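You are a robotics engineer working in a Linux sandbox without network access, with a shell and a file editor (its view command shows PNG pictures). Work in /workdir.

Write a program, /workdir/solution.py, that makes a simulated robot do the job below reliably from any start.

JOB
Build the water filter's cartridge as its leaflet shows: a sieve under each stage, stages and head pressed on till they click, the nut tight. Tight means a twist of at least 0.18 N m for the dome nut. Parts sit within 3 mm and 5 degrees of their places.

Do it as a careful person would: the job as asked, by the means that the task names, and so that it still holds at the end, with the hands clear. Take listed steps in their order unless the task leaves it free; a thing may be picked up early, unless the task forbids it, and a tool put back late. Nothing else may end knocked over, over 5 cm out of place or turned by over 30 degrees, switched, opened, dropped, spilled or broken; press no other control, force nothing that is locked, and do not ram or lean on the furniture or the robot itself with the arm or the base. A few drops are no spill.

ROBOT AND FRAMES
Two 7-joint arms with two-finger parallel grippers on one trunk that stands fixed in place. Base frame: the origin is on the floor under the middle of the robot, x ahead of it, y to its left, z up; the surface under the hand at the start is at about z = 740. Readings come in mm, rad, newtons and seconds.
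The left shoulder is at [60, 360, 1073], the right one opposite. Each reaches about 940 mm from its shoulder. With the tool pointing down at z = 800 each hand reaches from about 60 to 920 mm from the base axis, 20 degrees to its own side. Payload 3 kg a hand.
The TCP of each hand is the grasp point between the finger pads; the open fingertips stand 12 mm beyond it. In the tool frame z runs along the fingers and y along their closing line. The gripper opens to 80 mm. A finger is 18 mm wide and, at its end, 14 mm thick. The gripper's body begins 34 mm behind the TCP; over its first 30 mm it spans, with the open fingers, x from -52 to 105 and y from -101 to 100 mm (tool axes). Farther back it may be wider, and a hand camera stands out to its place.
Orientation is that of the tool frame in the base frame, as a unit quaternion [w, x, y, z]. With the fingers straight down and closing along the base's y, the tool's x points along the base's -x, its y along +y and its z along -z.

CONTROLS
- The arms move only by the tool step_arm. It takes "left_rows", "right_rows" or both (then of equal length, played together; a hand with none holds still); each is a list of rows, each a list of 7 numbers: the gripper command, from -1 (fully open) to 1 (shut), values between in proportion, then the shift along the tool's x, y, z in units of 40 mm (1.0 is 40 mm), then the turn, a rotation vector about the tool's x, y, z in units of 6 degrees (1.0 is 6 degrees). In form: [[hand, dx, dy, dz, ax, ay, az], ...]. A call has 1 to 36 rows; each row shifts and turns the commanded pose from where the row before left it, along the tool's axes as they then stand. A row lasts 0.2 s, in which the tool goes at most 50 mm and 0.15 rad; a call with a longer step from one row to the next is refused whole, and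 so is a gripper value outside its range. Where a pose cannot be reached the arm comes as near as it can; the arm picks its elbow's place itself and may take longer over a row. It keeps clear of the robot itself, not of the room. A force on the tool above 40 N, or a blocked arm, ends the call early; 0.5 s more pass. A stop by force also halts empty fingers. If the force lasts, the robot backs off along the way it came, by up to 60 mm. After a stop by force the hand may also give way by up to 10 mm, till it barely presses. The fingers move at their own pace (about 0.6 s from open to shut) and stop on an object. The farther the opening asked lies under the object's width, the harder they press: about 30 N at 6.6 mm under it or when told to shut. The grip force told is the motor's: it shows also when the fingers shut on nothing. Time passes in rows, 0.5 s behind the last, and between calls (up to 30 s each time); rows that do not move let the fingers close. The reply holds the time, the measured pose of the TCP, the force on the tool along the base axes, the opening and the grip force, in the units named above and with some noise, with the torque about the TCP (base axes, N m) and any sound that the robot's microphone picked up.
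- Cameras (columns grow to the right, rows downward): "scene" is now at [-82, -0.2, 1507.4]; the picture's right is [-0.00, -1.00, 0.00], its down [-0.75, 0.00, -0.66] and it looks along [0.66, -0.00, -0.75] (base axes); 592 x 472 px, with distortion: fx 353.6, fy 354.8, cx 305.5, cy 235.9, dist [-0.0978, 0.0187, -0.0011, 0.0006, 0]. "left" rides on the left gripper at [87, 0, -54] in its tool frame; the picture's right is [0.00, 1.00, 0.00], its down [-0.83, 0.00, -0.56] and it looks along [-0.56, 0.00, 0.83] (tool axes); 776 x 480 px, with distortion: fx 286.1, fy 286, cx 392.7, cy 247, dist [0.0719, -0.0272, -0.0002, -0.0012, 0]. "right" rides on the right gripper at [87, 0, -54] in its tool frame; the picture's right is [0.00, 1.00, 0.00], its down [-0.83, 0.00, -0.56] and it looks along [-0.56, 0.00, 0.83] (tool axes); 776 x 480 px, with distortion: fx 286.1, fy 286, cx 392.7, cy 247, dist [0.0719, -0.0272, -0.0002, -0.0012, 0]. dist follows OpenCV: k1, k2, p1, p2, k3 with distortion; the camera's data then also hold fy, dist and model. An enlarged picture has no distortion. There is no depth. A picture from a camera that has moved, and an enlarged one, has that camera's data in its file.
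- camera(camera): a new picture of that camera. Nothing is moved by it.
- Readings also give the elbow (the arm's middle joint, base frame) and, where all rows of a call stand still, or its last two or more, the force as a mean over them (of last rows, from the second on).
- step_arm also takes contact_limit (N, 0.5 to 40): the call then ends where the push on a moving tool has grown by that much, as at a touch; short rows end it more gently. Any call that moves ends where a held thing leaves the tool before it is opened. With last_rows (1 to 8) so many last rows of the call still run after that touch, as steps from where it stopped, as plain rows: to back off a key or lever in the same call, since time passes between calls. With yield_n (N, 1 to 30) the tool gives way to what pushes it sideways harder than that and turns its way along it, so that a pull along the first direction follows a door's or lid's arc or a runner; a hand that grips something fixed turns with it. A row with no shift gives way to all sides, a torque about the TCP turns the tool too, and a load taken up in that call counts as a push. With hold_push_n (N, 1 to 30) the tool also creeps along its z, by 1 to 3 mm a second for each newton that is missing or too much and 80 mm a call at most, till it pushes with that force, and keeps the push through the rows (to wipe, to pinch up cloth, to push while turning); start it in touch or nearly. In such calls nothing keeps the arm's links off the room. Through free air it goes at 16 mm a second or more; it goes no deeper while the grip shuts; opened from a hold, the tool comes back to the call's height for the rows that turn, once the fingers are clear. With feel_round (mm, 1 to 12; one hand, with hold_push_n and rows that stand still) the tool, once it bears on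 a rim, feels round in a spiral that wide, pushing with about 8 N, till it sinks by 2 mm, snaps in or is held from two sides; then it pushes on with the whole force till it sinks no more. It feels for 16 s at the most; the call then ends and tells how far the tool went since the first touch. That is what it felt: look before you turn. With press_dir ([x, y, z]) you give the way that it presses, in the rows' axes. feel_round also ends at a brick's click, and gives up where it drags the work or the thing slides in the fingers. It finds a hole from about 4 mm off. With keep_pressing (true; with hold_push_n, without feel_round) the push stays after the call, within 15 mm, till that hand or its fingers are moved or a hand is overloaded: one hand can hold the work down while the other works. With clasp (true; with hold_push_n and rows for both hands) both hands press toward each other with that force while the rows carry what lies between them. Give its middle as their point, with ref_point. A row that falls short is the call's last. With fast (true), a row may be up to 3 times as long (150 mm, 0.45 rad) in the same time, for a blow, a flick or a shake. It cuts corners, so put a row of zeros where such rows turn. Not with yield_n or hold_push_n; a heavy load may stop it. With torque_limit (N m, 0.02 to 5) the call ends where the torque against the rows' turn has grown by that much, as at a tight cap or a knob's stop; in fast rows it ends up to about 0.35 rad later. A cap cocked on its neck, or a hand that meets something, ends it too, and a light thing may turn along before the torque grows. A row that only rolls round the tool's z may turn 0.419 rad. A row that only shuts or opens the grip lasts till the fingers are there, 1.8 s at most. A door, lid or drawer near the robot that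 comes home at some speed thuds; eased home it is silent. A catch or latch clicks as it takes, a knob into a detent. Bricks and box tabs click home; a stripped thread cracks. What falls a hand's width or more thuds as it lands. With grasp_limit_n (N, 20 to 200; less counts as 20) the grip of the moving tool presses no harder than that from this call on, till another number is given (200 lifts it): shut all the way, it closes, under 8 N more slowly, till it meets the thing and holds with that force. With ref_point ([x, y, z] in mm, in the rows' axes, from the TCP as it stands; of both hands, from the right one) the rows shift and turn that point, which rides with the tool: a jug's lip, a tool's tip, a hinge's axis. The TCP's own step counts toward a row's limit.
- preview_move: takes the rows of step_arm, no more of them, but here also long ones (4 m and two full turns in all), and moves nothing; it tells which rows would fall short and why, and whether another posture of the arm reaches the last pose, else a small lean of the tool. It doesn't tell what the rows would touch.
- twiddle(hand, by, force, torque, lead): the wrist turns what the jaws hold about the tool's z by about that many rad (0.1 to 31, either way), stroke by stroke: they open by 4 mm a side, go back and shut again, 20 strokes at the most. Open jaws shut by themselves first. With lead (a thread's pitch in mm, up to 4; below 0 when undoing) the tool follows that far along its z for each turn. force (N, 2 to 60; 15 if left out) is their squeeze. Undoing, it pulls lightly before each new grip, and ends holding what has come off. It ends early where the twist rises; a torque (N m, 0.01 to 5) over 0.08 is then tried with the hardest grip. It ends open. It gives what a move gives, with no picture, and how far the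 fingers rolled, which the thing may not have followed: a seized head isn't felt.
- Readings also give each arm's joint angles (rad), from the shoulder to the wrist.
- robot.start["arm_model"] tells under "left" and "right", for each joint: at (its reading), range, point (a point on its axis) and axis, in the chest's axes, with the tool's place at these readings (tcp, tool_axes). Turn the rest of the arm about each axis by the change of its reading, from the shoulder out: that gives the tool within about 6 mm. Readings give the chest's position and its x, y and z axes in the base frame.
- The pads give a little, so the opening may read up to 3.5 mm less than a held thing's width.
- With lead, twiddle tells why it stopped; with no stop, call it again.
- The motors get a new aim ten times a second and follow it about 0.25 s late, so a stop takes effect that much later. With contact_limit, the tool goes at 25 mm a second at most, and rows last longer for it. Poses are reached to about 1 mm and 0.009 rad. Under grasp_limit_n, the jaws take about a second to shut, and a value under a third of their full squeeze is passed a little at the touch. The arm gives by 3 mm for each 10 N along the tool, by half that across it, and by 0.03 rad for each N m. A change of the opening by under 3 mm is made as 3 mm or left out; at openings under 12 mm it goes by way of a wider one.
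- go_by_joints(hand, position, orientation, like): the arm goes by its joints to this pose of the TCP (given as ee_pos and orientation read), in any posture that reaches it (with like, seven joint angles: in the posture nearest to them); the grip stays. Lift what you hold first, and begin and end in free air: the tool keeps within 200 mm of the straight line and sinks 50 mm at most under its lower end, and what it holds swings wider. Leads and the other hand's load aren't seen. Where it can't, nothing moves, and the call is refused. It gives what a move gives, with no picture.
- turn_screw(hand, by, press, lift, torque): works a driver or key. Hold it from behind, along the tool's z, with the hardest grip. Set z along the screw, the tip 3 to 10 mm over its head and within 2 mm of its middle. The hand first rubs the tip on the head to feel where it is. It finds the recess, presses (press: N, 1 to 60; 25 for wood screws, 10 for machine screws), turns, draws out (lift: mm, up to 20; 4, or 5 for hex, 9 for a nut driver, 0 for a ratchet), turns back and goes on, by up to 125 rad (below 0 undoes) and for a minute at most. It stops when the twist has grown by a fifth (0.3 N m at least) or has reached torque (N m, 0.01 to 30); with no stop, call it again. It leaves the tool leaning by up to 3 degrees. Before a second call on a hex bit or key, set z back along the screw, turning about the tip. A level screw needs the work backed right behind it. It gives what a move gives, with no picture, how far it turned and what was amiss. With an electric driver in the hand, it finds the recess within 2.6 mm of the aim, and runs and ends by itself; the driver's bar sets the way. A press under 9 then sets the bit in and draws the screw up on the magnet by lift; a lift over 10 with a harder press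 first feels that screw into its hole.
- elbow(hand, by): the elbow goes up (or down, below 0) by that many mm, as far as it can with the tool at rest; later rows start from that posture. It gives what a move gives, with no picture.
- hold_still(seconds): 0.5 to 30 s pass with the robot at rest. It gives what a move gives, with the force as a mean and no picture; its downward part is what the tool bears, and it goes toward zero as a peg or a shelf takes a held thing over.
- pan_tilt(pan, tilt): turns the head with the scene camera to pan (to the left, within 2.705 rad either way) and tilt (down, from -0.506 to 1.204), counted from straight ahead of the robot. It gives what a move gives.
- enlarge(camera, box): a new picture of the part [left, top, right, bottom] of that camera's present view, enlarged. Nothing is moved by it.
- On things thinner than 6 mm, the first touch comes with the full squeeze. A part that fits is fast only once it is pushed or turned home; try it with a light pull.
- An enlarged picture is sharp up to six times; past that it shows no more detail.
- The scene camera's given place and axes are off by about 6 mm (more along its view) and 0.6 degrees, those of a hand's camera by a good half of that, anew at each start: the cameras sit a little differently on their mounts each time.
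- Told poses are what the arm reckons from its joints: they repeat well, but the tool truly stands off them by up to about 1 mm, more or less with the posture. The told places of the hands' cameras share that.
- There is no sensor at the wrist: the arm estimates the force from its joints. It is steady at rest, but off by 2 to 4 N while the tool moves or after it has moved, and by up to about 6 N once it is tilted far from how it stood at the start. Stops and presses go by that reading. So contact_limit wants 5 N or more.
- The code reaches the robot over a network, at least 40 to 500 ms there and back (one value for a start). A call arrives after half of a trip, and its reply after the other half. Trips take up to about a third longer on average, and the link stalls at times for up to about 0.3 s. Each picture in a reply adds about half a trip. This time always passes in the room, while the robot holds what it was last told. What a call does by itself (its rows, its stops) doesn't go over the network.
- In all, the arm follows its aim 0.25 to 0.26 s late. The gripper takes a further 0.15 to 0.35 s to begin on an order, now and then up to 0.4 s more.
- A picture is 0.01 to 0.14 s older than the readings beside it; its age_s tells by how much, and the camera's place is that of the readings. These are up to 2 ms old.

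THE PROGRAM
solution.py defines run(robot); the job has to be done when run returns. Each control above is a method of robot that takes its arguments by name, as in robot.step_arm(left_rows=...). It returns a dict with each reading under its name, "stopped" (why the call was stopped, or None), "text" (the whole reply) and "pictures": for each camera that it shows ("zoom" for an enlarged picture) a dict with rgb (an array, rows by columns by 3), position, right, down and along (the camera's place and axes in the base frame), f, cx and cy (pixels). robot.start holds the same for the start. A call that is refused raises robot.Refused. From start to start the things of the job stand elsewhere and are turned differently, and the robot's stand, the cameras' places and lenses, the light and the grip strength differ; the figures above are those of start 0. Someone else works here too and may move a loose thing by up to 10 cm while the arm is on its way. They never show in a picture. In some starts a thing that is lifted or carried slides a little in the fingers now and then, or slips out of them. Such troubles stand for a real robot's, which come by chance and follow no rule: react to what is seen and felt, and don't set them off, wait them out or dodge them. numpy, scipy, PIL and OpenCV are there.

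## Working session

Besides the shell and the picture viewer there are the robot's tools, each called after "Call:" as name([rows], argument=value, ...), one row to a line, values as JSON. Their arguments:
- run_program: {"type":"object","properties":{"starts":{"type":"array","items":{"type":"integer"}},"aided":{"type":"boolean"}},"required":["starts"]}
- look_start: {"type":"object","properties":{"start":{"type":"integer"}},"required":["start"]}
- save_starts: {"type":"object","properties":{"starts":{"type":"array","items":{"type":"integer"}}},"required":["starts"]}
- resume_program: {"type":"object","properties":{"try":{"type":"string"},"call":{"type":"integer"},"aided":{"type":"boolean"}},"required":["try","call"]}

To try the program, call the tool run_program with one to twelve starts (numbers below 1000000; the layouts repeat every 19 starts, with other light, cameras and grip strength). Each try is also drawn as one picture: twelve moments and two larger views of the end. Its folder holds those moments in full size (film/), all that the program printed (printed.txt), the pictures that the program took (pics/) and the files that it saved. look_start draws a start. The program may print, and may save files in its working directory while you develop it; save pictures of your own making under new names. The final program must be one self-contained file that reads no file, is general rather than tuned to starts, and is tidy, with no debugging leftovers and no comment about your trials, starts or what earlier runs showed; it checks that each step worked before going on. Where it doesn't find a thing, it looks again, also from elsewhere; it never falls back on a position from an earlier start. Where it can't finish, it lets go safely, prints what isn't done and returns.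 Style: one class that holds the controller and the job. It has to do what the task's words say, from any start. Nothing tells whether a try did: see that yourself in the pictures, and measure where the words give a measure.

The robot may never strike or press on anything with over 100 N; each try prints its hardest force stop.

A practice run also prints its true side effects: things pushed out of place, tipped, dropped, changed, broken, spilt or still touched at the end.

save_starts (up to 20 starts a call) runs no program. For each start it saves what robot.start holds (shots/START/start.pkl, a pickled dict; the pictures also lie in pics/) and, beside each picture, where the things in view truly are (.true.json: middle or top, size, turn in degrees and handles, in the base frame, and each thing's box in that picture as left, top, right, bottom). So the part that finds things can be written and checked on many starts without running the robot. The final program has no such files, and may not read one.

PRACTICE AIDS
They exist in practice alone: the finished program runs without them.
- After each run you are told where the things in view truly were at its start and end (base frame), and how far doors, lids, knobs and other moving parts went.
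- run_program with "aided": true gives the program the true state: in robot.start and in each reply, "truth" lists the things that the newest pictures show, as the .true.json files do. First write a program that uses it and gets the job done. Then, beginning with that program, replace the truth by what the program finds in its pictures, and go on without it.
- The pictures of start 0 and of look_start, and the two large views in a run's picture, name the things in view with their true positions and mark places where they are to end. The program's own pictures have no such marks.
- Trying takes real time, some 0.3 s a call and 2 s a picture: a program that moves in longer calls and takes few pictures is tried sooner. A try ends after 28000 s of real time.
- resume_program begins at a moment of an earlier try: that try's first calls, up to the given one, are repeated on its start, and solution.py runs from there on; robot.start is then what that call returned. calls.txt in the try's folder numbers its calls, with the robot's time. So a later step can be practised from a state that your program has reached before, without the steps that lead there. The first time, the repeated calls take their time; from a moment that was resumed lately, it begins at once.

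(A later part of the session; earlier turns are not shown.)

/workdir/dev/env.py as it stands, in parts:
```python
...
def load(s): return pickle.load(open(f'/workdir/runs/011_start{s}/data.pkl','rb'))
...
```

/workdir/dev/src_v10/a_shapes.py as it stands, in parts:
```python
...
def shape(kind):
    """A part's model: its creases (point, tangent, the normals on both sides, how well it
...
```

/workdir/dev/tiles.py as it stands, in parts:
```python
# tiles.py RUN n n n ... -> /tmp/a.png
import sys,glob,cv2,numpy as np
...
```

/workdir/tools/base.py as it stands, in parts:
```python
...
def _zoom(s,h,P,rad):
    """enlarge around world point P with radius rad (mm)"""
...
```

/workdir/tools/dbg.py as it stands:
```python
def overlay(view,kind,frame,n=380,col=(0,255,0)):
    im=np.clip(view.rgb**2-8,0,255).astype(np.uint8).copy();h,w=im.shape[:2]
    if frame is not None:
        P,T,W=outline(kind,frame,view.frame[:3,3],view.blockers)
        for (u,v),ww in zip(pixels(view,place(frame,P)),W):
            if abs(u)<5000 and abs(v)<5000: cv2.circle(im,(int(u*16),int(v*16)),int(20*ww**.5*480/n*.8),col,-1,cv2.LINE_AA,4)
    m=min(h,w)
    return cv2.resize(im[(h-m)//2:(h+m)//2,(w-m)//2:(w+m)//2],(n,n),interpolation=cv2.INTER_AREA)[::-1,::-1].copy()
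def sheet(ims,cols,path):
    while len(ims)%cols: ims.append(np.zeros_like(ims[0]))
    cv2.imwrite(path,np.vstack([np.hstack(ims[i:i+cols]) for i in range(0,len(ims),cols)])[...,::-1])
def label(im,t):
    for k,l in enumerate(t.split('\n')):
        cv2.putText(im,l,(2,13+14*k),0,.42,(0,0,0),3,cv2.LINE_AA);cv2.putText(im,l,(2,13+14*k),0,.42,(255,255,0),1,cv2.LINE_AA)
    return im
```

```bash
cd /workdir && sed -n 1380,1778p solution.py
```

```text
                    return option
        return None

    # ------------------------------------------------------------ handling

    def pick(self, part, resorts=RESORTS):
        """Takes a loose part and lifts it. Gives the plan that it was taken by."""
        for _ in range(4):
            plan = self.plan(part, resorts)
            if not plan:
                self.forget(part)
                raise RuntimeError(f"no hand can take the {part.kind}")
            self.tried.append(plan)
            hand, grip, planned = plan.hand, plan.grip, squared(part.kind, part.frame)
            self.park(OTHER[hand])
            self.travel(hand, [fetching(plan.tool)], grip.opening, **plan.how)
            self.inspect(hand, part)
            frame = alike(part.kind, part.frame, planned)
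            tool = tool_on(frame, grip, self.floor)
            shift = np.linalg.norm(frame[:3, 3] - planned[:3, 3])
            if shift > 8 or unlike(part.kind, frame, planned) > 10:
                self.tried.pop()
            elif tool is not None and self.works(hand, fetching(tool), grip.opening, self.joints(hand), **plan.how):
                break
        else:
            raise RuntimeError(f"the {part.kind} does not lie still")
        self.settle(hand, backed(tool, 35), 1)
        self.glide(hand, raised(tool, -2.5 if grip.rough else 0), stride=5, contact_limit=9)
        self.grip(hand, 0)
        if not grip.least < self.width(hand) < grip.width + 3:
            raise RuntimeError(f"the fingers did not close on the {part.kind}")
        self.forget(part)
        self.held[hand] = Record(kind=part.kind, frame=np.linalg.inv(self.tool(hand)) @ frame,
                                 width=self.width(hand), rough=grip.rough)
        self.glide(hand, raised(self.aim[hand], 8), raised(self.aim[hand], 50), stride=12)
        self.tried.pop()
        return plan

    def set_down(self, hand):
        """Stands the held part on a free place, as upright as the hand allows. From a rough grip it is
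        not laid flat, where it would be hard to take again."""
        part = self.held[hand]
        opening = min(part.width + 14, 80)
        spots = self.spots(Record(frame=self.tool(hand)))
        ways = (way for tilt in range(0, 181, 5) if not (part.rough and 45 < tilt < 120)
                for way in self.set_downs(hand, part.kind, part.frame, opening - 4, spots, tilt))
        _, place_at, _ = self.travel(hand, ways, opening - 4)
        self.move(hand, place_at, stride=5, contact_limit=7)
        frame = self.load_pose(hand)
        self.let_go(hand, opening)
        self.glide(hand, backed(self.aim[hand], 60), stride=15)
        frame[:3, :3] = swing(frame[:3, 2], Z) @ frame[:3, :3]
        part.frame = raised(frame, -gap_under(part.kind, frame, self.floor))
        self.loose.append(part)
        over = place(part.frame, (shape(part.kind).height + 60) * Z)
        self.travel(hand, ([tool] for tool in self.attitudes_at(hand, over, (0, -20), EASY_FIRST)), 70)
        self.inspect(hand, part, 32)

    def next_part(self, kind):
        """Of the loose parts of a kind that are easy to take, the one nearest to the cartridge."""
        parts = sorted((part for part in self.loose if part.kind == kind),
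                       key=lambda part: np.linalg.norm((part.frame - self.tower[0].frame)[:2, 3]))
        if not parts:
            raise RuntimeError(f"the {kind} is not in sight")
        return next((part for part in parts if self.plan(part, EASY)), parts[0])

    def fetch(self, kind):
        """Gets a part into a hand that can take it onto the cartridge. Gives that hand."""
        for _ in range(6):
            self.take_stock([kind])
            plan = self.pick(self.next_part(kind))
            if plan.tilt is None:
                return plan.hand
            if plan.tilt > 30:  # the part may fall back as it lay: then another grip is to be tried
                self.tried.append(plan)
            self.set_down(plan.hand)
            self.park(plan.hand)
        raise RuntimeError(f"the {kind} does not stand up")

    def load_pose(self, hand):
        return self.tool(hand) @ self.held[hand].frame

    def sink(self, hand, depth, force, stride=2):
        """Goes straight down by depth mm, or till the push has grown by force."""
        self.move(hand, raised(self.aim[hand], -depth), stride=stride, contact_limit=force)

    def line_up(self, hand, shift):
        """Brings the held part upright and just over the mouth of its place, but for a shift. Gives the place."""
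        part = self.held[hand]
        for _ in range(2):
            self.travel(hand, self.fittings(hand, part.kind, part.frame), touched=self.tower)
            if part.kind == "nut":
                self.hold_head(OTHER[hand])
            self.see_tower(hand)
            self.see_load(hand)
            if angle(self.load_pose(hand)[:3, 2], Z) < 6:
                break
        (seat, depth), now = self.seat(part.kind), self.load_pose(hand)
        upright = pose(seat[:3, 3] + shift + (depth + 2.5) * Z, swing(now[:3, 2], Z) @ now[:3, :3])
        goal = upright @ np.linalg.inv(part.frame)
        self.settle(hand, raised(goal, 12), 1.5, stride=15)
        self.settle(hand, goal, stride=3, contact_limit=7)
        return seat

    def above(self, hand, seat):
        """How high the held part still is above its place."""
        return self.load_pose(hand)[2, 3] - seat[2, 3]

    def enter(self, hand, force, down_to, within):
        """Lowers the held part toward a height over its place, till it meets a force. It has to get
        within so many mm of the place. Gives the place."""
        for shift in SHIFTS:
            seat, over = self.line_up(hand, shift), self.aim[hand]
            self.sink(hand, self.above(hand, seat) - down_to, force)
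            if self.holds(hand) and self.above(hand, seat) < within:
                return seat
            self.glide(hand, raised(over, 20), stride=10)
        raise RuntimeError(f"the {self.held[hand].kind} does not go in")

    def is_seated(self, hand, kind):
        """Looks whether a part sits in its place."""
        model, (seat, _) = shape(kind), self.seat(kind)
        view = self.look(hand, place(seat, model.middle), model.reach + 12, self.tower)
        view.blockers += [(part.kind, part.frame) for part in self.tower if part.kind != kind][-1:]
        found = confirm(view, kind, [seat] + [pose(2 * way) @ seat for way in (X, -X, Y, -Y)])
        frame = levelled(view, found)
        miss = frame[:3, 3] - seat[:3, 3]
        return found.mark > .35 and max(np.hypot(*miss[:2]), abs(miss[2])) < 2.8 and angle(frame[:3, 2], Z) < 4.5

    def nearer_hand(self):
        """Leaves the cartridge to the hand that is nearer to it. Gives that hand."""
        hand = min(HANDS, key=lambda hand: np.linalg.norm(self.tower[0].frame[:3, 3] - self.arms[hand].points[0]))
        self.park(OTHER[hand])
        return hand

    def attitudes_at(self, hand, point, leans, offsets):
        """Poses of the tool at a point: leaned by so much, and turned by so much to the hand's own side."""
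        bearing, side = self.bearing(hand, point), self.arms[hand].side
        return (pose(point, turn(Z, bearing + side * offset) @ turn(Y, lean) @ DOWN)
                for lean in leans for offset in offsets)

    def check_top(self, kind):
        """Looks whether a part has come to lie on the cartridge. Tells whether it is fitted."""
        hand, model, (seat, depth) = self.nearer_hand(), shape(kind), self.seat(kind)
        over = place(seat, max(depth + 30, model.height + 40) * Z)
        tools = self.attitudes_at(hand, over, (0, -20), (0, -25, 25, -50, 50))
        self.travel(hand, ([raised(tool, more)] for tool in tools for more in (0, 30)), 60)
        self.see_tower(hand)
        seat, _ = self.seat(kind)
        if kind in ("sieve", "dome", "seal") and self.is_seated(hand, kind):
            self.tower.append(Record(kind=kind, frame=seat))
            return True
        finds = []
        for guess in (raised(seat, height) for height in np.linspace(0, depth, int(depth / 15) + 2)):
            middle, floor = place(guess, model.middle), self.support(Record(kind=kind, frame=guess))
            view = self.look(hand, middle, model.reach + 25, self.tower)
            finds.append(recognise(view, kind, middle, floor, 20, [guess]))
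        best = max(finds, key=lambda find: find.mark)
        doubt = .13 if kind in ("dome", "nut") else 0  # they are as white as what they go onto
        if best.mark > FAIR + doubt and self.on_tower(best):
            self.loose.append(best)
        self.park(hand)
        return False

    def push_down(self, hand):
        """Pushes the seal down the stud, with a finger lying flat on it at each side."""
        seat, depth = self.seat("seal")
        ends = self.attitudes_at(hand, place(seat, 15 * Z), [-86], EASY_FIRST)
        start, _ = self.travel(hand, ([raised(end, depth + 4), raised(end, 1)] for end in ends), 20, touched=self.tower)
        self.settle(hand, start)
        self.sink(hand, depth + 25, 28, 3)
        self.glide(hand, start, stride=10)

    def hold_head(self, hand):
        """Takes the head's cap from the side, so that it cannot turn with the nut."""
        if self.opening[hand] == 0:
            return
        cap = place(self.fitted("head").frame, 17 * Z)
        holds = self.attitudes_at(hand, cap, (-88, -75), (-30, -45, -15, -60, 0, -75, 15, 30))
        _, hold = self.travel(hand, ([backed(hold, 75), hold] for hold in holds), 80, touched=self.tower)
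        self.see_tower(hand)
        hold[:3, 3] = place(self.fitted("head").frame, 17 * Z)
        self.settle(hand, backed(hold, 50), 2)
        self.settle(hand, hold, stride=5, contact_limit=9)
        self.grip(hand, 0)
        if not 52 < self.width(hand) < 61:
            raise RuntimeError("the fingers did not close on the head")

    def twist(self, hand):
        """The torque that the hand puts on the nut, as both arms feel it. Only its changes can be trusted."""
        return (self.now[hand + "_moment"][2] - self.now[OTHER[hand] + "_moment"][2]) / 2

    def turn_nut(self, hand, degrees, bend, limit=TIGHT + .05):
        """Turns the gripped nut down its thread, or till the torque has grown by a limit. Tells whether it has."""
        axis = self.seat("nut")[0][:3, 3]
        stops = [pose(axis - PITCH * a / 360 * Z, turn(Z, -a)) @ pose(-axis) @ self.aim[hand]
                 for a in np.linspace(0, degrees, int(np.radians(degrees) / bend) + 2)[1:]]
        return self.move(hand, *stops, bend=bend, torque_limit=limit)

    def see_nut(self, hand):
        """Measures how far down the stud the nut is, and how its wings stand."""
        nut, (seat, depth) = self.fitted("nut"), self.seat("nut")
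        view = self.look(hand, place(nut.frame, 10 * Z), 34, self.tower)
        foot = np.r_[seat[:2, 3], nut.frame[2, 3]]
        guesses = [pose(foot + z * Z, turn(Z, lag) @ nut.frame[:3, :3])
                   for z in (-.5, -2.5, 1.5) for lag in sorted(range(-72, 97, 12), key=abs)]
        found = confirm(view, "nut", guesses, "xXY")
        if found.mark < .35 or np.linalg.norm((found.frame - seat)[:2, 3]) > 3:
            raise RuntimeError("the nut does not show on the stud")
        nut.frame = pose(np.r_[foot[:2], found.frame[2, 3]], found.frame[:3, :3])
        return nut.frame[2, 3] - seat[2, 3]

    # ------------------------------------------------------------ the steps

    def get_bearings(self):
        far_views = self.find_tower()
        for hand in HANDS:
            self.park(OTHER[hand])
            self.calibrate(hand, far_views[hand])
        self.park(HANDS[-1])
        self.survey(ORDER)
        self.stands = [(SEAL_STAND, pose(part.frame[:3, 3], self.board[1][:3, :3]))
                       for part in self.loose if part.kind == "seal"]

    def lay_out(self):
        """Moves to free places the parts that would be hard to get at once the cartridge has grown."""
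        self.take_stock([])
        later = copy(self)
        later.tower = list(self.tower)
        for kind in ORDER:
            if any(part.kind == kind for part in later.loose):
                part = later.next_part(kind)
                if not later.plan(part, EASY) and self.plan(part, ASIDE):
                    self.set_down(self.pick(part, ASIDE).hand)
                    self.clear_hands()
                later.forget(part)
            later.tower.append(Record(kind=kind, frame=later.seat(kind)[0]))

    def lay_in(self, kind):
        """Lays a sieve into the top socket, or the dome over the stud."""
        hand = self.fetch(kind)
        seat = self.enter(hand, 7, -3, 3)
        self.let_go(hand, 18 if kind == "sieve" else 78)
        self.glide(hand, raised(self.aim[hand], 55), stride=12)
        if not self.is_seated(hand, kind):
            raise RuntimeError(f"the {kind} does not sit in its place")
        self.tower.append(Record(kind=kind, frame=seat))

    def press_on(self, kind):
        """Presses a stage or the head into the top socket till it clicks."""
        hand, clicks = self.fetch(kind), self.clicks
        seat = self.enter(hand, 13, -4, 5)
        for force in (26, 32, 36):
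            if self.clicks == clicks:
                self.sink(hand, 30, force, 1.5)
        if self.clicks == clicks:
            raise RuntimeError(f"the {kind} did not click")
        self.tower.append(Record(kind=kind, frame=seat))
        self.let_go(hand, min(self.width(hand) + 24, 80))

    def slip_on(self, kind):
        """Slips the seal over the stud, unless it hangs there already, and pushes it down to the head."""
        hanging = [part for part in self.loose if part.kind == kind and self.on_tower(part)]
        if hanging:
            self.forget(hanging[0])
        else:
            hand = self.fetch(kind)
            self.enter(hand, 24, 22, 46)
            self.let_go(hand, 60)
            self.glide(hand, raised(self.aim[hand], 55), stride=12)
        self.push_down(self.nearer_hand())
        if not self.check_top(kind):
            raise RuntimeError("the seal does not lie on the head")

    def start_nut(self, kind):
        """Sets the nut on the stud and turns it till the thread holds it against a light pull."""
        hand = self.fetch(kind)
        for shift in SHIFTS:
            self.line_up(hand, shift)
            self.sink(hand, 6.5, 14, 1)
            self.turn_nut(hand, 180, .25)
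            before = self.tool(hand)[2, 3]
            level = raised(self.aim[hand], before - self.aim[hand][2, 3])
            self.move(hand, raised(level, 4.5), stride=1.5)
            if self.holds(hand) and self.tool(hand)[2, 3] - before < 2.2:
                self.move(hand, level)
                self.tower.append(Record(kind=kind, frame=self.load_pose(hand), hand=hand))
                return self.let_go(hand, 52)
            self.glide(hand, raised(self.aim[hand], 25), stride=10)
        raise RuntimeError("the nut does not take the thread")

    def tighten(self):
        """Runs the nut down by half turns, till it has twice felt tight on the dome."""
        hand = self.fitted("nut").hand
        if self.at_rest(hand):
            self.travel(hand, self.fittings(hand, "nut", pose(13.5 * Z, DOWN)), 52, touched=self.tower)
            self.hold_head(OTHER[hand])
            self.see_tower(hand)
        times_tight = 0
        for _ in range(24):
            near = self.see_nut(hand) < 2.2
            times_tight += self.stroke(hand, self.regrip_nut(hand), near) and near
            if times_tight == 2:
                return
        raise RuntimeError("the nut does not get tight")

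    def stroke(self, hand, degrees, gently):
        """Turns the nut so far or till it resists, and lets go. Tells whether it withstood the torque for tight."""
        slack, end, stalls = self.twist(hand), heading_of(self.tool(hand)[:3, 0]) - degrees, 0
        self.turn_nut(hand, degrees, .12 if gently else .3)
        for _ in range(36):
            to_go = wrapped(heading_of(self.tool(hand)[:3, 0]) - end - 90) + 90
            if to_go < 5 or stalls == 3 or self.twist(hand) - slack > TIGHT:
                break
            stalls += self.turn_nut(hand, 5 if gently else to_go, .2, TIGHT + .25)
        self.fitted("nut").frame[:3, :3] = turn(Z, heading_of(self.tool(hand)[:3, 0]))
        twist = self.twist(hand)
        self.grip(hand, 52)
        return stalls == 3 or twist - self.twist(hand) > TIGHT - .1

    def regrip_nut(self, hand):
        """Turns the open hand back and takes the nut by its hub. Gives how far the wrist can then turn it."""
        nut, now = self.fitted("nut").frame, self.aim[hand]
        ahead = (heading_of(nut[:3, 0]) - heading_of(now[:3, 0])) % 180

        def turned(start, end):
            return [pose(nut[:3, 3] + 13.5 * Z, turn(Z, heading_of(now[:3, 0]) + 180 + a) @ DOWN)
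                    for a in np.linspace(start, end, 4)]

        for degrees, back in product((180, 150, 120, 90), (ahead + 180, ahead, ahead - 180)):
            poses = path([now, *turned(0, back), *turned(back, back - degrees)], 30, .2)
            if follow(self.arms[hand], self.joints(hand), poses):
                self.glide(hand, *turned(0, back), bend=.3)
                self.settle(hand, self.aim[hand], 1.2)
                self.grip(hand, 0)
                if not 15 < self.width(hand) < 22:
                    raise RuntimeError("the fingers did not close on the nut")
                return degrees
        raise RuntimeError("the wrist cannot turn the nut")

    # ------------------------------------------------------------ the whole job

    def clear_hands(self):
        """Sets down what the hands still hold, and takes them away from the work."""
        for hand in sorted(HANDS, key=lambda hand: self.tool(hand)[2, 2]):
            if self.opening[hand] == 0 and not self.holds(hand):
                self.let_go(hand, min(self.width(hand) + 22, 80))
            self.draw_back(hand)
        for hand in sorted(HANDS, key=lambda hand: (self.holds(hand), self.tool(hand)[2, 2])):
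            if self.holds(hand):
                self.set_down(hand)
            self.park(hand)

    def draw_back(self, hand):
        """Draws the hand away from what is close by, the way that leaves it most room."""
        tool, opening, load = self.tool(hand), self.width(hand), self.held[hand]
        if self.room(hand, [tool], opening, load=load)[0] < 25:
            end = max(backed(tool, 60), raised(tool, 60),
                      key=lambda end: self.room(hand, path([tool, end], 5, 1), opening, load=load).clip(None, 4).sum())
            self.move(hand, pose((end - tool)[:3, 3]) @ self.aim[hand], stride=12)

    def persist(self, step, *kind):
        """Does a step, and after a setback takes stock and tries again. Tells whether it got done."""
        self.tried, count = [], len(self.tower)
        for attempt in range(8):
            try:
                if attempt or step != self.tighten:
                    self.clear_hands()
                if self.tower_lost and step != self.get_bearings:
                    self.find_tower()
                    self.clear_hands()
                if kind and len(self.tower) > count:
                    return True
                if kind and attempt and kind[0] in self.missing() and self.check_top(*kind):
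                    return True
                step(*kind)
                return True
            except (RuntimeError, self.robot.Refused) as setback:
                print(f"Setback: {setback}.")
        return False

    def steps(self):
        """The steps in their order: the name, the method and the part of each."""
        ways = {"sieve": self.lay_in, "dome": self.lay_in, "seal": self.slip_on, "nut": self.start_nut}
        return [("finding the parts", self.get_bearings), ("laying the parts out", self.lay_out),
                *((f"fitting the {kind}", ways.get(kind, self.press_on), kind) for kind in ORDER),
                ("tightening the nut", self.tighten)]

    def build(self):
        steps = self.steps()
        while steps and self.persist(*steps[0][1:]):
            del steps[0]
        if not self.persist(self.clear_hands):
            steps.append(("clearing the hands",))
        print("Not done: " + ", ".join(step[0] for step in steps) if steps else "The cartridge is built.")


def run(robot):
    CartridgeBuilder(robot).build()
```

```bash
cd /workdir && cat runs/040_start4013/pics/018_zoom.json; ls runs/040_start4013/pics/*.png | wc -l; cat mk.sh
```

```text
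{"position": [701.3, 9.3, 1000.7], "right": [0.9373, -0.2528, 0.2399], "down": [-0.3483, -0.7061, 0.6165], "along": [0.0136, -0.6614, -0.75], "f": 554.6, "cx": 643.7, "cy": 403.8, "age_s": 0.035}118
#!/bin/bash
# mk.sh dev | final
cd /workdir
if [ "$1" = final ]; then cat src/*.py > solution.py; else cat src/*.py tools/dbg.py dev/wrap.py "${@:2}" > solution.py; fi
python3 -m py_compile solution.py && wc -l solution.py
```

```bash
cd /workdir && cat > /tmp/s3.py <<'E'
import sys,glob,json,cv2,numpy as np
rows=[]
def pick(d,xy,z,n=6,tol=6):
    out=[]
    for f in sorted(glob.glob(f'/workdir/runs/{d}/pics/*_zoom.json')):
        j=json.load(open(f)); im=cv2.imread(f[:-4]+'png')
        if im is None: continue
        h,w=im.shape[:2]
        p=np.array([*xy,z])-j['position']; dep=p@j['along']
        if dep<=0: continue
        u=j['f']*(p@j['right'])/dep+j['cx']; v=j['f']*(p@j['down'])/dep+j['cy']
        miss=np.hypot(u-w/2,v-h/2)*dep/j['f']
        if miss<tol and dep<260:
            t=cv2.resize(im,(240,240)); cv2.putText(t,d[-4:]+' '+f.split('/')[-1][:3],(4,16),0,.55,(0,255,255),2); out.append(t)
    print(d,len(out), len(glob.glob(f'/workdir/runs/{d}/pics/*.png')), sorted(glob.glob(f'/workdir/runs/{d}/pics/*.png'))[-1])
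    out=out[-n:]
    return np.hstack(out+[np.zeros((240,240,3),np.uint8)]*(n-len(out)))
for d,xy in (('040_start4013',(649,-64)),('040_start4014',(611,9)),('040_start4018',(698,-132))):
    rows.append(pick(d,xy,879))
rows.append(pick('040_start4014',(611,9),974))
cv2.imwrite('/tmp/a.png',np.vstack(rows))
E
python3 /tmp/s3.py
```

```text
040_start4013 4 118 /workdir/runs/040_start4013/pics/527_zoom.png
040_start4014 4 110 /workdir/runs/040_start4014/pics/488_zoom.png
040_start4018 1 114 /workdir/runs/040_start4018/pics/520_zoom.png
040_start4014 2 110 /workdir/runs/040_start4014/pics/488_zoom.png
```

View /tmp/a.png

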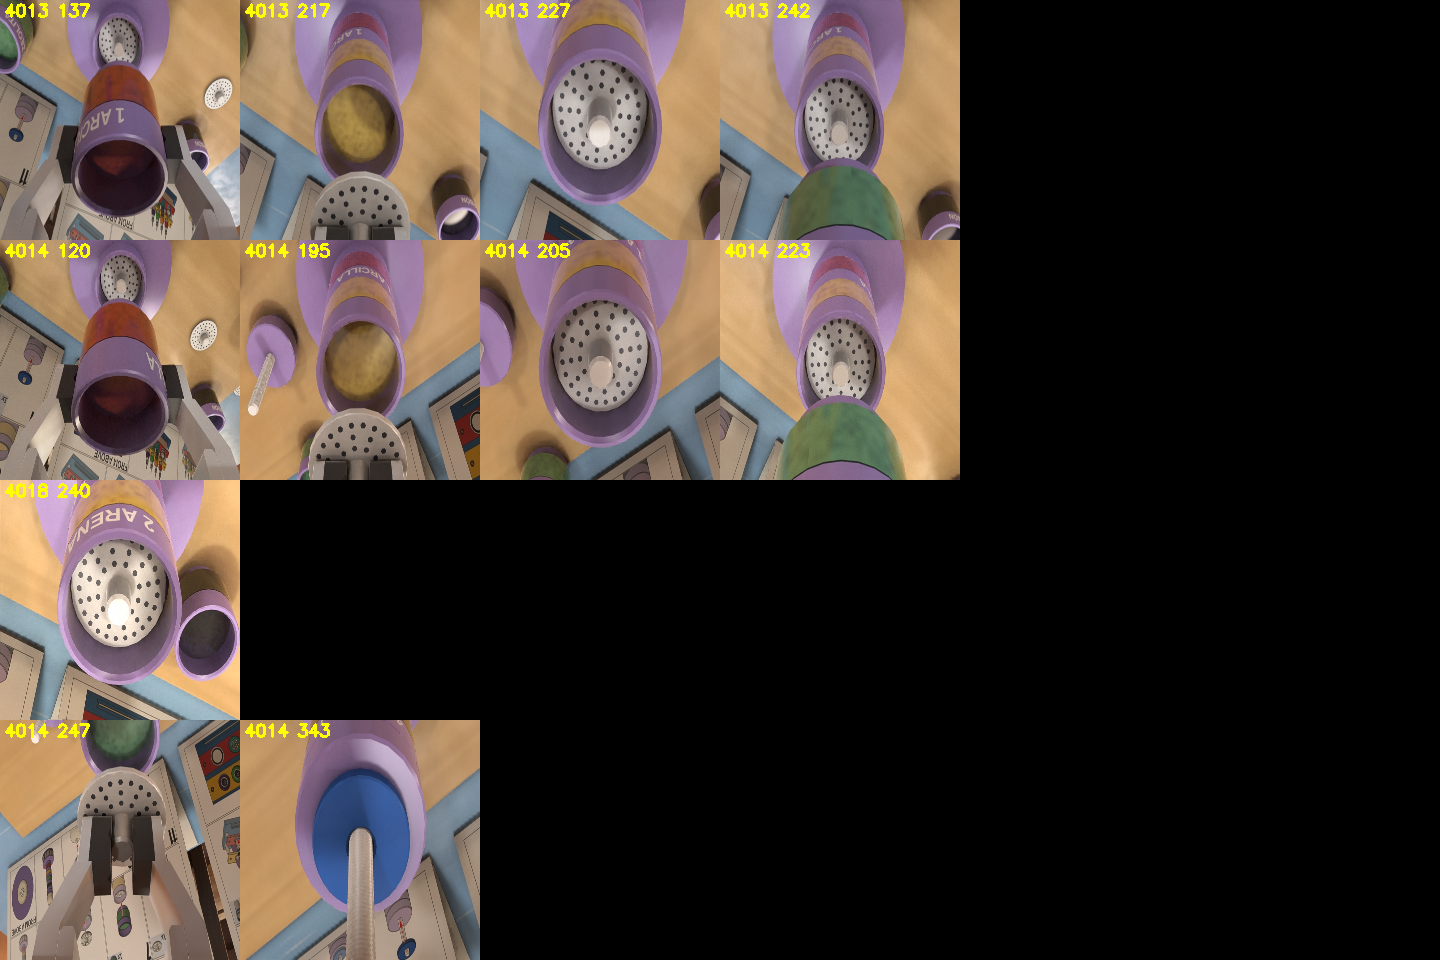

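```bash
cd /workdir && cat > /tmp/s4.py <<'E'
import sys,glob,json,cv2,numpy as np
d=sys.argv[1]; s=int(sys.argv[2]); w=int(sys.argv[3]); lo,hi=int(sys.argv[4]),int(sys.argv[5])
ims=[]
for f in sorted(glob.glob(f'/workdir/runs/{d}/pics/*_zoom.png')):
    n=int(f.split('/')[-1][:3])
    if not lo<=n<=hi: continue
    t=cv2.resize(cv2.imread(f),(s,s),interpolation=cv2.INTER_AREA); cv2.putText(t,str(n),(4,14),0,.5,(0,255,255),2); ims.append(t)
ims+=[0*ims[0]]*(-len(ims)%w)
cv2.imwrite(sys.argv[6],np.vstack([np.hstack(ims[i:i+w]) for i in range(0,len(ims),w)]))
E
python3 /tmp/s4.py 039_start4006 130 10 80 300 /tmp/a.png; cat dev/wrap.py | head -80
```

```text
# ======== development wrapper (not part of the final program)
import time as _time, pickle as _pickle, traceback as _tb
np.set_printoptions(precision=1,suppress=True,linewidth=200)
_LOG=open('log.txt','w'); _IMS=[]; _B=[None]; _T0=_time.time(); _N=[0]; _V=[]
def log(*a): print(f'[{_B[0].now["time"] if _B[0] else 0:.0f}s c{_N[0]}]',*a,file=_LOG,flush=True)
def _keep(view,tag,**k):
    _V.append(dict(tag=tag,call=_N[0],jpg=cv2.imencode('.jpg',np.clip(view.rgb**2-8+.5,0,255).astype(np.uint8),[1,93])[1],view={a:b for a,b in vars(view).items() if a not in('rgb','known')},known=cv2.imencode('.png',view.known.astype(np.uint8))[1],**k))
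_seek=seek
def seek(view,kind,guesses,slack,tries,*a):
    f=_seek(view,kind,guesses,slack,tries,*a); who=_tb.extract_stack()[-2].name
    who=[x.name for x in _tb.extract_stack() if x.name not in('recognise','seek','<genexpr>','<listcomp>','g')][-1]
    log(f'  seek#{len(_IMS)} {who} {kind} mark {f.mark:.2f} score {f.score:.0f} at',f.frame[:3,3],'tilt',round(angle(f.frame[:3,2],Z),1),'vs guess',f.frame[:3,3]-guesses[0][:3,3])
    _IMS.append(label(overlay(view,kind,f.frame,240),f'{len(_IMS)} {who}\n{kind} {f.mark:.2f}')); _keep(view,who,kind=kind,frame=f.frame,guess=guesses[0],n=len(_IMS)-1)
    return f
_cf=confirm
def confirm(view,kind,guesses,*a):
    f=_cf(view,kind,guesses,*a); who=[x.name for x in _tb.extract_stack() if x.name not in('confirm','g','<genexpr>')][-1]
    log(f'  conf#{len(_IMS)} {who} {kind} mark {f.mark:.2f} at',f.frame[:3,3],'tilt',round(angle(f.frame[:3,2],Z),1),'vs guess',f.frame[:3,3]-guesses[0][:3,3],round(unlike(kind,f.frame,guesses[0])))
    _IMS.append(label(overlay(view,kind,f.frame,240),f'{len(_IMS)} {who}\n{kind} {f.mark:.2f}')); _keep(view,who,kind=kind,frame=f.frame,guess=guesses[0],n=len(_IMS)-1)
    return f
_fs=fit_stack; _FS=[]
def fit_stack(view,stack):
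    r=_fs(view,stack); _FS.append((r[1],view,[(k,pose(r[0])@f) for k,f in stack])); return r
_fm=fit_mount
def fit_mount(views,cages):
    r=_fm(views,cages); cage=cages[0]; log('mount',r[0][:3,3],np.degrees(step_between(np.eye(4),r[0])[3:]).round(2).tolist(),r[1][:3,3],round(r[2],2))
    for v in views: _IMS.append(label(overlay(v,'cage',r[1],240),f'{len(_IMS)} mount')); _keep(v,'mount',frame=cage)
    return r
import functools as _ft
def _wrap(name,after=None):
    f=getattr(CartridgeBuilder,name)
    def g(self,*a,**k):
        _B[0]=self; t=_time.process_time()
        if not after: log(name,*[x.kind if hasattr(x,'kind') else x for x in a if isinstance(x,str) or hasattr(x,'kind')])
        try: r=f(self,*a,**k)
        except RuntimeError as e:
            if not getattr(e,'told',0): e.told=1; log('!!',name,e)
            raise
        if after: after(self,r,a,k,_time.process_time()-t)
        return r
    g.__name__=name; setattr(CartridgeBuilder,name,g)
def _call(s,r,a,k,t):
    _N[0]+=1
    if a[0]=='step_arm':
        h='left' if 'left_rows' in k else 'right'
        log('    step',h[0],len(k[h+'_rows']),{x:y for x,y in k.items() if 'rows' not in x} or '',s.tool(h)[:3,3],'F',np.array(r[h+'_ft_force']),'Mz',r['left_moment'][2],r['right_moment'][2],'w',r[h+'_grip_width'],round(r[h+'_grasp_force']),r.get('heard') or '',(r['stopped'] or '').replace('the force on the tool changed by as much as was asked','touch').split(';')[0][:130])
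    elif a[0]!='enlarge': log('   ',a[0],r['stopped'])
_wrap('call',_call)
_wrap('plan',lambda s,r,a,k,t: _tb.extract_stack()[-3].name=='pick' and log(' plan',a[0].kind,r and (r.hand,'w',round(float(r.grip.width),1),'open',round(float(r.grip.opening)),'lean',r.grip.lean,'slope',round(angle(r.tool[:3,2],-Z)),'heading',round(heading_of(r.tool[:3,1])-90),'tilt',r.tilt,'spare',r.how['spare']),f'{t:.1f}s'))
_wrap('see_load',lambda s,r,a,k,t: log(' load',s.held[a[0]].frame[:3,3],'axis',s.held[a[0]].frame[:3,2].round(3).tolist()))
def _tower(s,r,a,k,t):
    q,v,st=max(_FS,key=lambda x:x[0]); _FS.clear(); log(f' tower#{len(_IMS)}',st[-1][0],st[-1][1][:3,3],round(q,2))
    _IMS.append(label(overlay(v,*st[-1],240),f'{len(_IMS)} tower {q:.2f}')); _keep(v,'tower',stack=st,n=len(_IMS)-1)
_wrap('fit_tower',_tower)
_wrap('stroke',lambda s,r,a,k,t: log(' stroke',a[1],'tight',r))
_wrap('see_nut',lambda s,r,a,k,t: log(' nut above seat',round(r,2)))
_wrap('map_table',lambda s,r,a,k,t: log(' board',s.board[0][1],s.board[1][:2,3],round(heading_of(s.board[1][:3,0]),1),[(l[1][:2,3],round(heading_of(l[1][:3,1])-90,1)) for l in s.leaflets]))
for _n in('survey','pick','set_down','lay_in','press_on','slip_on','push_down','start_nut','tighten','check_top','find_tower','lay_out','calibrate'): _wrap(_n)
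_wrap('forget',lambda s,r,a,k,t: _tb.extract_stack()[-3].name=='drop_gone' and log('!gone',a[0].kind,a[0].frame[:3,3]))
def _add(s,r,a,k,t):
    log('DONE' if r else 'FAILED',a[0].__name__,*a[1:]); _K[0]+=1
    _STATE[_N[0]]={k:_pickle.dumps(v) for k,v in {**vars(s),'skip':_K[0]}.items() if k not in('robot','now','tried')}
_STATE={}; _K=[0]; _wrap('persist',_add)
_run=run
def run(robot):
    try: _run(robot)
    except Exception: log(_tb.format_exc()); print(_tb.format_exc()[-700:])
    log('real',round(_time.time()-_T0),'cpu',round(_time.process_time()))
    for i in range(0,len(_IMS),48): sheet(_IMS[i:i+48],8,f'sheet{i//48}.jpg')
    _pickle.dump(_V,open('views.pkl','wb')); _pickle.dump(_STATE,open('state.pkl','wb'))
```

View /workdir/runs/040_start4019/film.png

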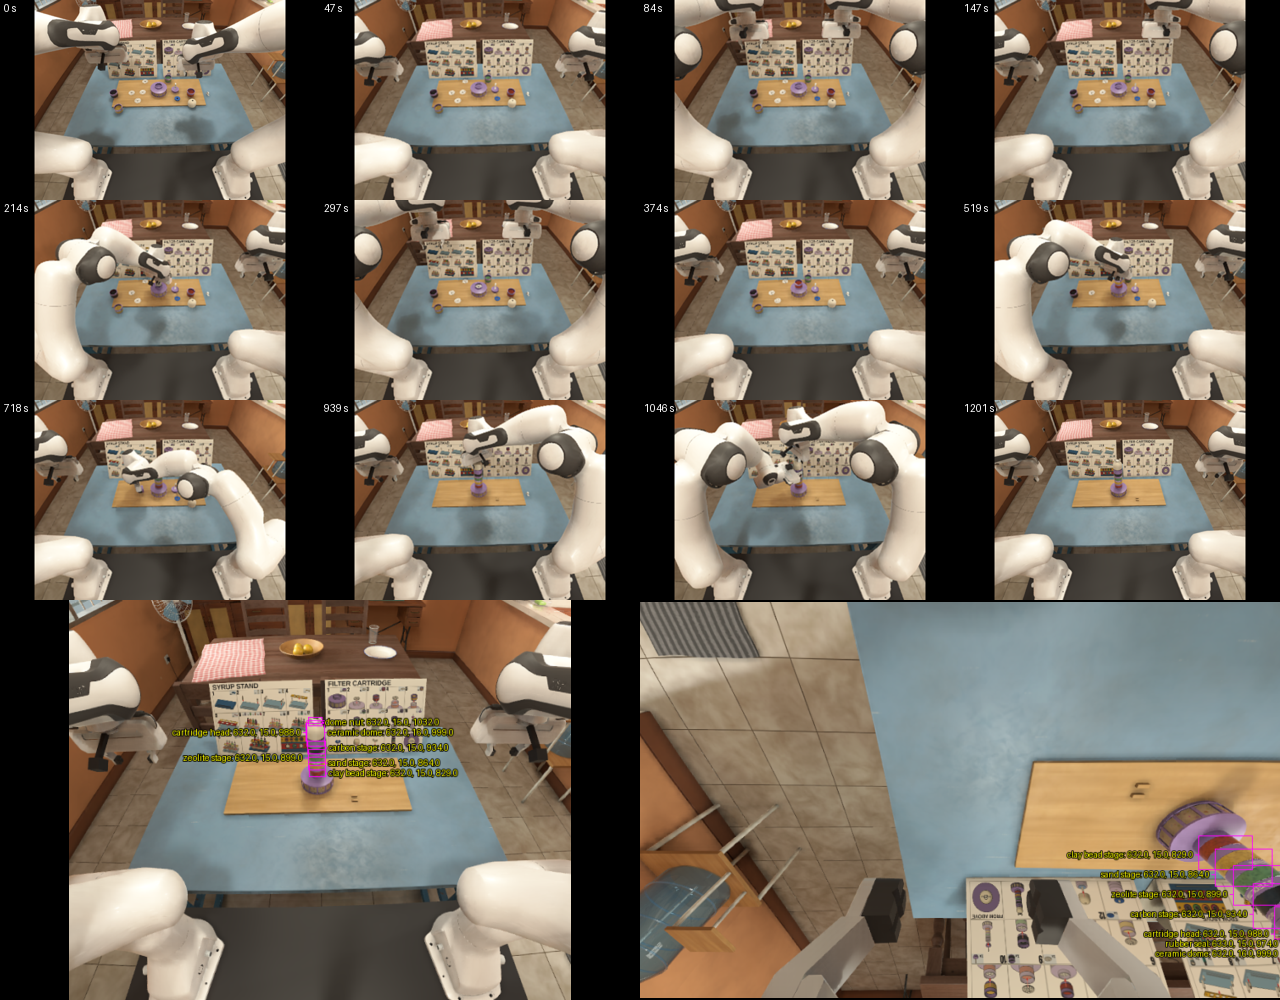

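View /tmp/a.png

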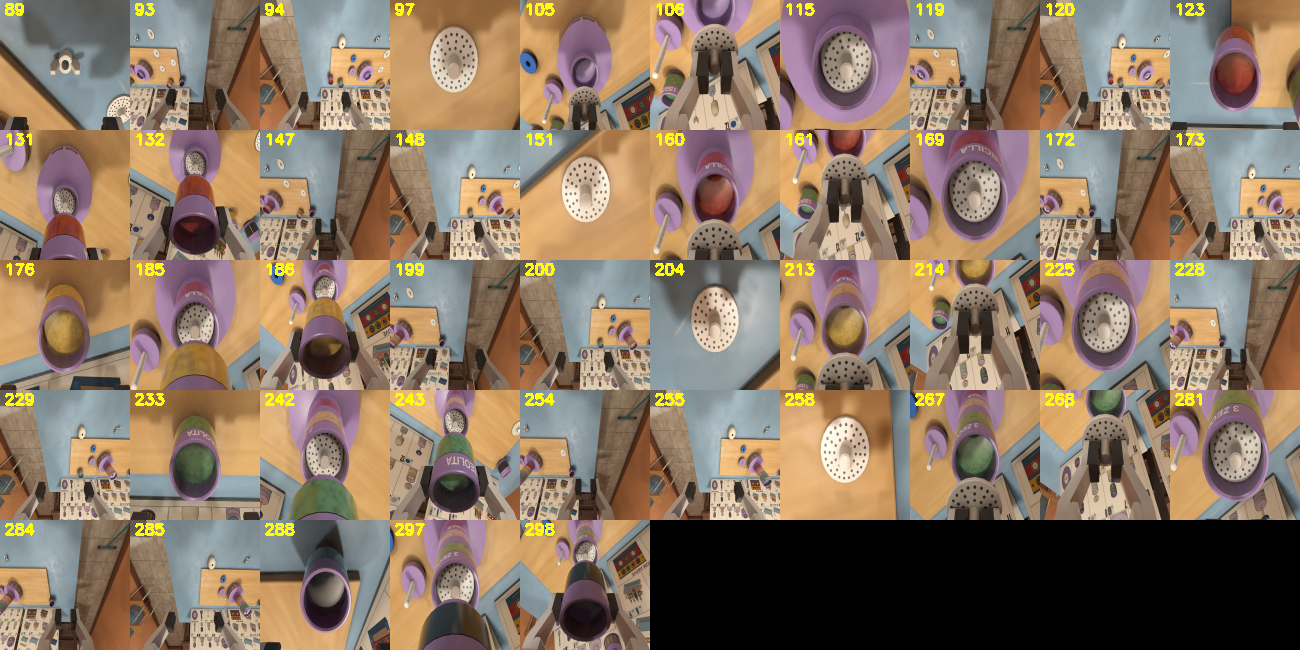

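```bash
cd /workdir && ./mk.sh dev
```

```text
1865 solution.py
```

```bash
cd /workdir && wc -l solution.py && md5sum solution.py dev/final_v10.py && ls runs | tail -3
```

```text
1865 solution.py
9c1cd977cfa69cb60728323249302672  solution.py
b8a5c9cee8a476b2540e8877fb6c1210  dev/final_v10.py
040_start4021
040_start4022
040_start4023
```

Call:
run_program(starts=[4019,4003])

```text
start 4019: the program ran to its end; ended at 1094 s after 561 calls; force stops 0; side effects: none; picture: runs/041_start4019/film.png
truly, at the start (base frame, mm): sieve disc middle [627.0, 139.0, 758.0], turned -90.0 degrees; sieve disc middle [623.0, 224.0, 758.0], turned -90.0 degrees; sieve disc middle [543.0, 169.0, 758.0], turned -90.0 degrees; sieve disc middle [748.0, 128.0, 758.0], turned 94.0 degrees; rubber seal middle [547.0, -121.0, 762.0], turned -90.0 degrees; ceramic dome middle [497.0, -219.0, 774.0], turned -161.0 degrees; clay bead stage middle [588.0, -224.0, 775.0], turned 62.0 degrees; sand stage middle [463.0, 293.0, 763.0], turned -86.0 degrees; zeolite stage middle [748.0, -62.0, 775.0], turned -48.0 degrees; carbon stage middle [595.0, 350.0, 775.0], turned 20.0 degrees; cartridge head middle [632.0, -111.0, 793.0], turned -90.0 degrees; dome nut middle [601.0, -366.0, 748.0], turned -10.0 degrees; mineral stone cage middle [632.0, 14.0, 784.0], turned -90.0 degrees; filter parts board middle [632.0, 14.0, 750.0], turned -90.0 degrees; filter cartridge leaflet middle [910.0, -233.0, 873.0], turned -89.0 degrees
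truly, at the end (base frame, mm): sieve disc middle [636.0, 15.0, 808.0], turned -61.0 degrees; sieve disc middle [635.0, 14.0, 914.0], turned -109.0 degrees; sieve disc middle [637.0, 14.0, 879.0], turned -107.0 degrees; sieve disc middle [636.0, 14.0, 844.0], turned 61.0 degrees; rubber seal middle [636.0, 14.0, 974.0], turned -80.0 degrees; ceramic dome middle [636.0, 14.0, 999.0], turned -144.0 degrees; clay bead stage middle [636.0, 14.0, 829.0], turned 80.0 degrees; sand stage middle [636.0, 14.0, 864.0], turned -149.0 degrees; zeolite stage middle [636.0, 14.0, 899.0], turned -16.0 degrees; carbon stage middle [636.0, 14.0, 934.0], turned -13.0 degrees; cartridge head middle [636.0, 14.0, 988.0], turned -103.0 degrees; dome nut middle [636.0, 14.0, 1032.0], turned -53.0 degrees
Setback: the sand stage is not where it was.
Setback: the sieve left the hand.
The cartridge is built.

start 4003: the program ran to its end; ended at 1008 s after 509 calls; force stops 0; side effects: none; picture: runs/041_start4003/film.png
truly, at the start (base frame, mm): sieve disc middle [694.0, 134.0, 758.0], turned -96.0 degrees; sieve disc middle [697.0, 220.0, 758.0], turned -96.0 degrees; sieve disc middle [628.0, 167.0, 758.0], turned -16.0 degrees; sieve disc middle [571.0, 313.0, 757.0], turned 106.0 degrees; rubber seal middle [588.0, -116.0, 762.0], turned -96.0 degrees; ceramic dome middle [807.0, -126.0, 774.0], turned -92.0 degrees; clay bead stage middle [699.0, -357.0, 769.0], turned 60.0 degrees; sand stage middle [668.0, 401.0, 768.0], turned -177.0 degrees; zeolite stage middle [806.0, -2.0, 775.0], turned 170.0 degrees; carbon stage middle [779.0, 339.0, 775.0], turned -83.0 degrees; cartridge head middle [469.0, -116.0, 760.0], turned -175.0 degrees; dome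 nut middle [620.0, -276.0, 762.0], turned -75.0 degrees; mineral stone cage middle [686.0, 10.0, 784.0], turned -96.0 degrees; filter parts board middle [686.0, 10.0, 750.0], turned -96.0 degrees
truly, at the end (base frame, mm): sieve disc middle [688.0, 9.0, 808.0], turned -58.0 degrees; sieve disc middle [688.0, 10.0, 879.0], turned -126.0 degrees; sieve disc middle [689.0, 9.0, 844.0], turned -31.0 degrees; sieve disc middle [688.0, 10.0, 914.0], turned -65.0 degrees; rubber seal middle [689.0, 10.0, 974.0], turned -87.0 degrees; ceramic dome middle [689.0, 10.0, 999.0], turned -50.0 degrees; clay bead stage middle [689.0, 9.0, 829.0], turned 7.0 degrees; sand stage middle [689.0, 9.0, 864.0], turned 72.0 degrees; zeolite stage middle [689.0, 9.0, 899.0], turned -163.0 degrees; carbon stage middle [689.0, 9.0, 934.0], turned -114.0 degrees; cartridge head middle [689.0, 9.0, 988.0], turned 88.0 degrees; dome nut middle [689.0, 9.0, 1032.0], turned 112.0 degrees
Setback: the head is not where it was.
The cartridge is built.
```

```bash
cd /workdir && ./mk.sh final && md5sum solution.py && python3 /tmp/s4.py 040_start4019 110 12 60 560 /tmp/a.png; python3 - <<'E'
L=[l.split() for l in open('/workdir/runs/040_start4019/calls.txt')]
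t0=0;s=''
for l in L[60:520]:
    t=float(l[1]); s+=f"{l[0]}:{'E' if l[3]=='enlarge' else 'H' if l[3]=='hold_still' else ''}{t-t0:.0f} " if l[3]!='step_arm' else f"{t-t0:.1f} "; t0=t
print(s)
E
```

```text
1778 solution.py
b8a5c9cee8a476b2540e8877fb6c1210  solution.py
61:E159 62:E1 6.9 2.9 65:H6 66:E0 67:E0 3.2 2.1 70:H1 71:E0 72:E0 73:E1 6.8 2.4 4.0 77:H1 78:E0 3.3 2.2 1.3 1.7 1.7 84:H1 85:E0 86:E1 1.2 1.5 0.9 0.8 0.9 3.1 1.3 1.7 95:H1 96:E0 3.5 98:1 99:H1 100:E0 101:E0 2.3 2.9 104:H1 105:E0 106:E0 107:E1 6.3 2.9 3.8 111:H1 112:E0 4.9 0.9 2.3 2.0 1.5 118:H2 1.1 1.2 3.4 3.2 123:H1 124:E0 125:E1 126:E4 6.9 128:H1 129:E0 130:E0 2.4 2.5 133:H1 134:E0 135:E0 136:E1 137:E5 5.9 2.3 3.0 141:H1 142:E0 5.1 0.8 2.9 1.8 1.7 4.4 149:H1 150:E0 151:E1 1.5 1.7 0.9 0.9 0.8 2.7 3.2 1.2 1.9 3.4 162:1 163:H1 164:E0 165:E0 3.1 2.9 168:H1 169:E0 170:E0 171:E1 6.4 2.3 4.3 175:H1 176:E0 3.1 0.9 2.4 1.3 1.7 3.4 183:H1 184:E0 185:E2 1.4 1.6 0.9 1.0 3.2 1.3 1.6 193:H1 194:E0 3.3 196:H1 197:E0 198:E0 2.3 2.3 201:H1 202:E0 203:E0 204:E1 7.0 3.0 3.3 208:H1 209:E0 5.0 0.9 2.3 1.8 1.6 3.4 216:H1 217:E0 218:E2 1.5 1.7 1.1 2.4 3.0 1.3 1.9 3.9 227:H1 228:E0 229:E0 3.8 231:H1 232:E0 2.7 3.0 1.2 1.1 1.6 3.7 239:H1 240:E0 241:E0 3.1 243:H1 244:E0 2.6 2.2 1.3 1.7 3.6 250:H1 251:E0 252:E2 1.4 0.9 1.7 0.9 3.2 1.8 1.6 260:H1 261:E0 3.3 263:H1 264:E0 265:E0 4.7 267:H1 268:E0 6.5 0.8 2.1 1.8 1.6 3.4 275:H1 276:E0 277:E2 1.6 1.5 0.8 0.9 0.9 1.0 2.4 2.9 1.3 1.6 3.4 289:H1 290:E0 291:E0 3.1 293:H1 294:E0 2.7 0.9 2.3 1.2 1.7 4.3 301:H1 302:E0 303:E2 1.4 0.9 1.6 0.9 0.9 0.8 0.9 2.8 2.4 1.8 314:H1 315:E0 3.5 317:H1 318:E0 319:E0 3.0 321:H1 322:E0 323:E4 6.0 325:H1 326:E0 5.6 0.9 2.2 1.8 1.7 2.2 333:H2 1.3 2.5 4.0 337:H1 338:E0 339:E2 340:E4 7.7 342:H1 343:E0 344:E0 3.1 2.9 347:H1 348:E0 349:E0 350:E1 6.4 2.9 353:H8 354:E0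 355:E0 12.3 357:H1 358:E0 5.1 3.1 2.0 1.7 3.0 2.5 1.3 2.4 4.9 368:H1 369:E0 10.0 371:H1 372:E0 373:E0 3.2 375:H1 376:E0 6.1 0.8 2.3 1.8 1.7 4.0 383:H1 384:E0 385:E2 1.7 1.6 0.9 2.5 3.3 1.3 1.8 3.2 394:1 395:H1 396:E0 397:E0 3.6 399:H1 400:E0 4.1 2.2 1.3 1.7 3.8 406:H1 407:E0 408:E2 1.5 0.9 1.6 2.3 3.4 1.3 1.9 3.9 417:2 418:H1 419:E0 420:E0 3.3 422:H1 423:E0 2.9 0.8 2.1 2.0 1.6 4.5 430:H1 431:E0 432:E2 1.4 1.6 0.9 4.6 1.7 1.7 3.9 5.0 0.9 0.9 6.0 2.2 3.2 446:H1 447:E0 448:E1 4.1 450:5 451:H1 452:E0 453:E0 3.9 455:H1 456:E0 2.7 2.1 1.8 2.4 5.4 462:H1 463:E0 464:E1 1.4 1.7 0.9 0.9 6.9 1.3 1.7 472:H1 473:E0 3.5 475:H1 476:E0 477:E0 6.8 479:H1 480:E0 4.6 2.2 1.8 1.7 8.2 2.4 1.1 1.6 3.2 490:H1 491:E0 492:E3 5.3 494:1 495:H1 496:E0 497:E0 2.9 499:H1 500:E0 3.7 0.9 2.2 1.5 1.7 6.7 5.6 508:H1 509:E0 1.8 3.4 0.9 2.0 514:H1 515:E0 516:E1 1.4 1.9 0.9 0.8 
```

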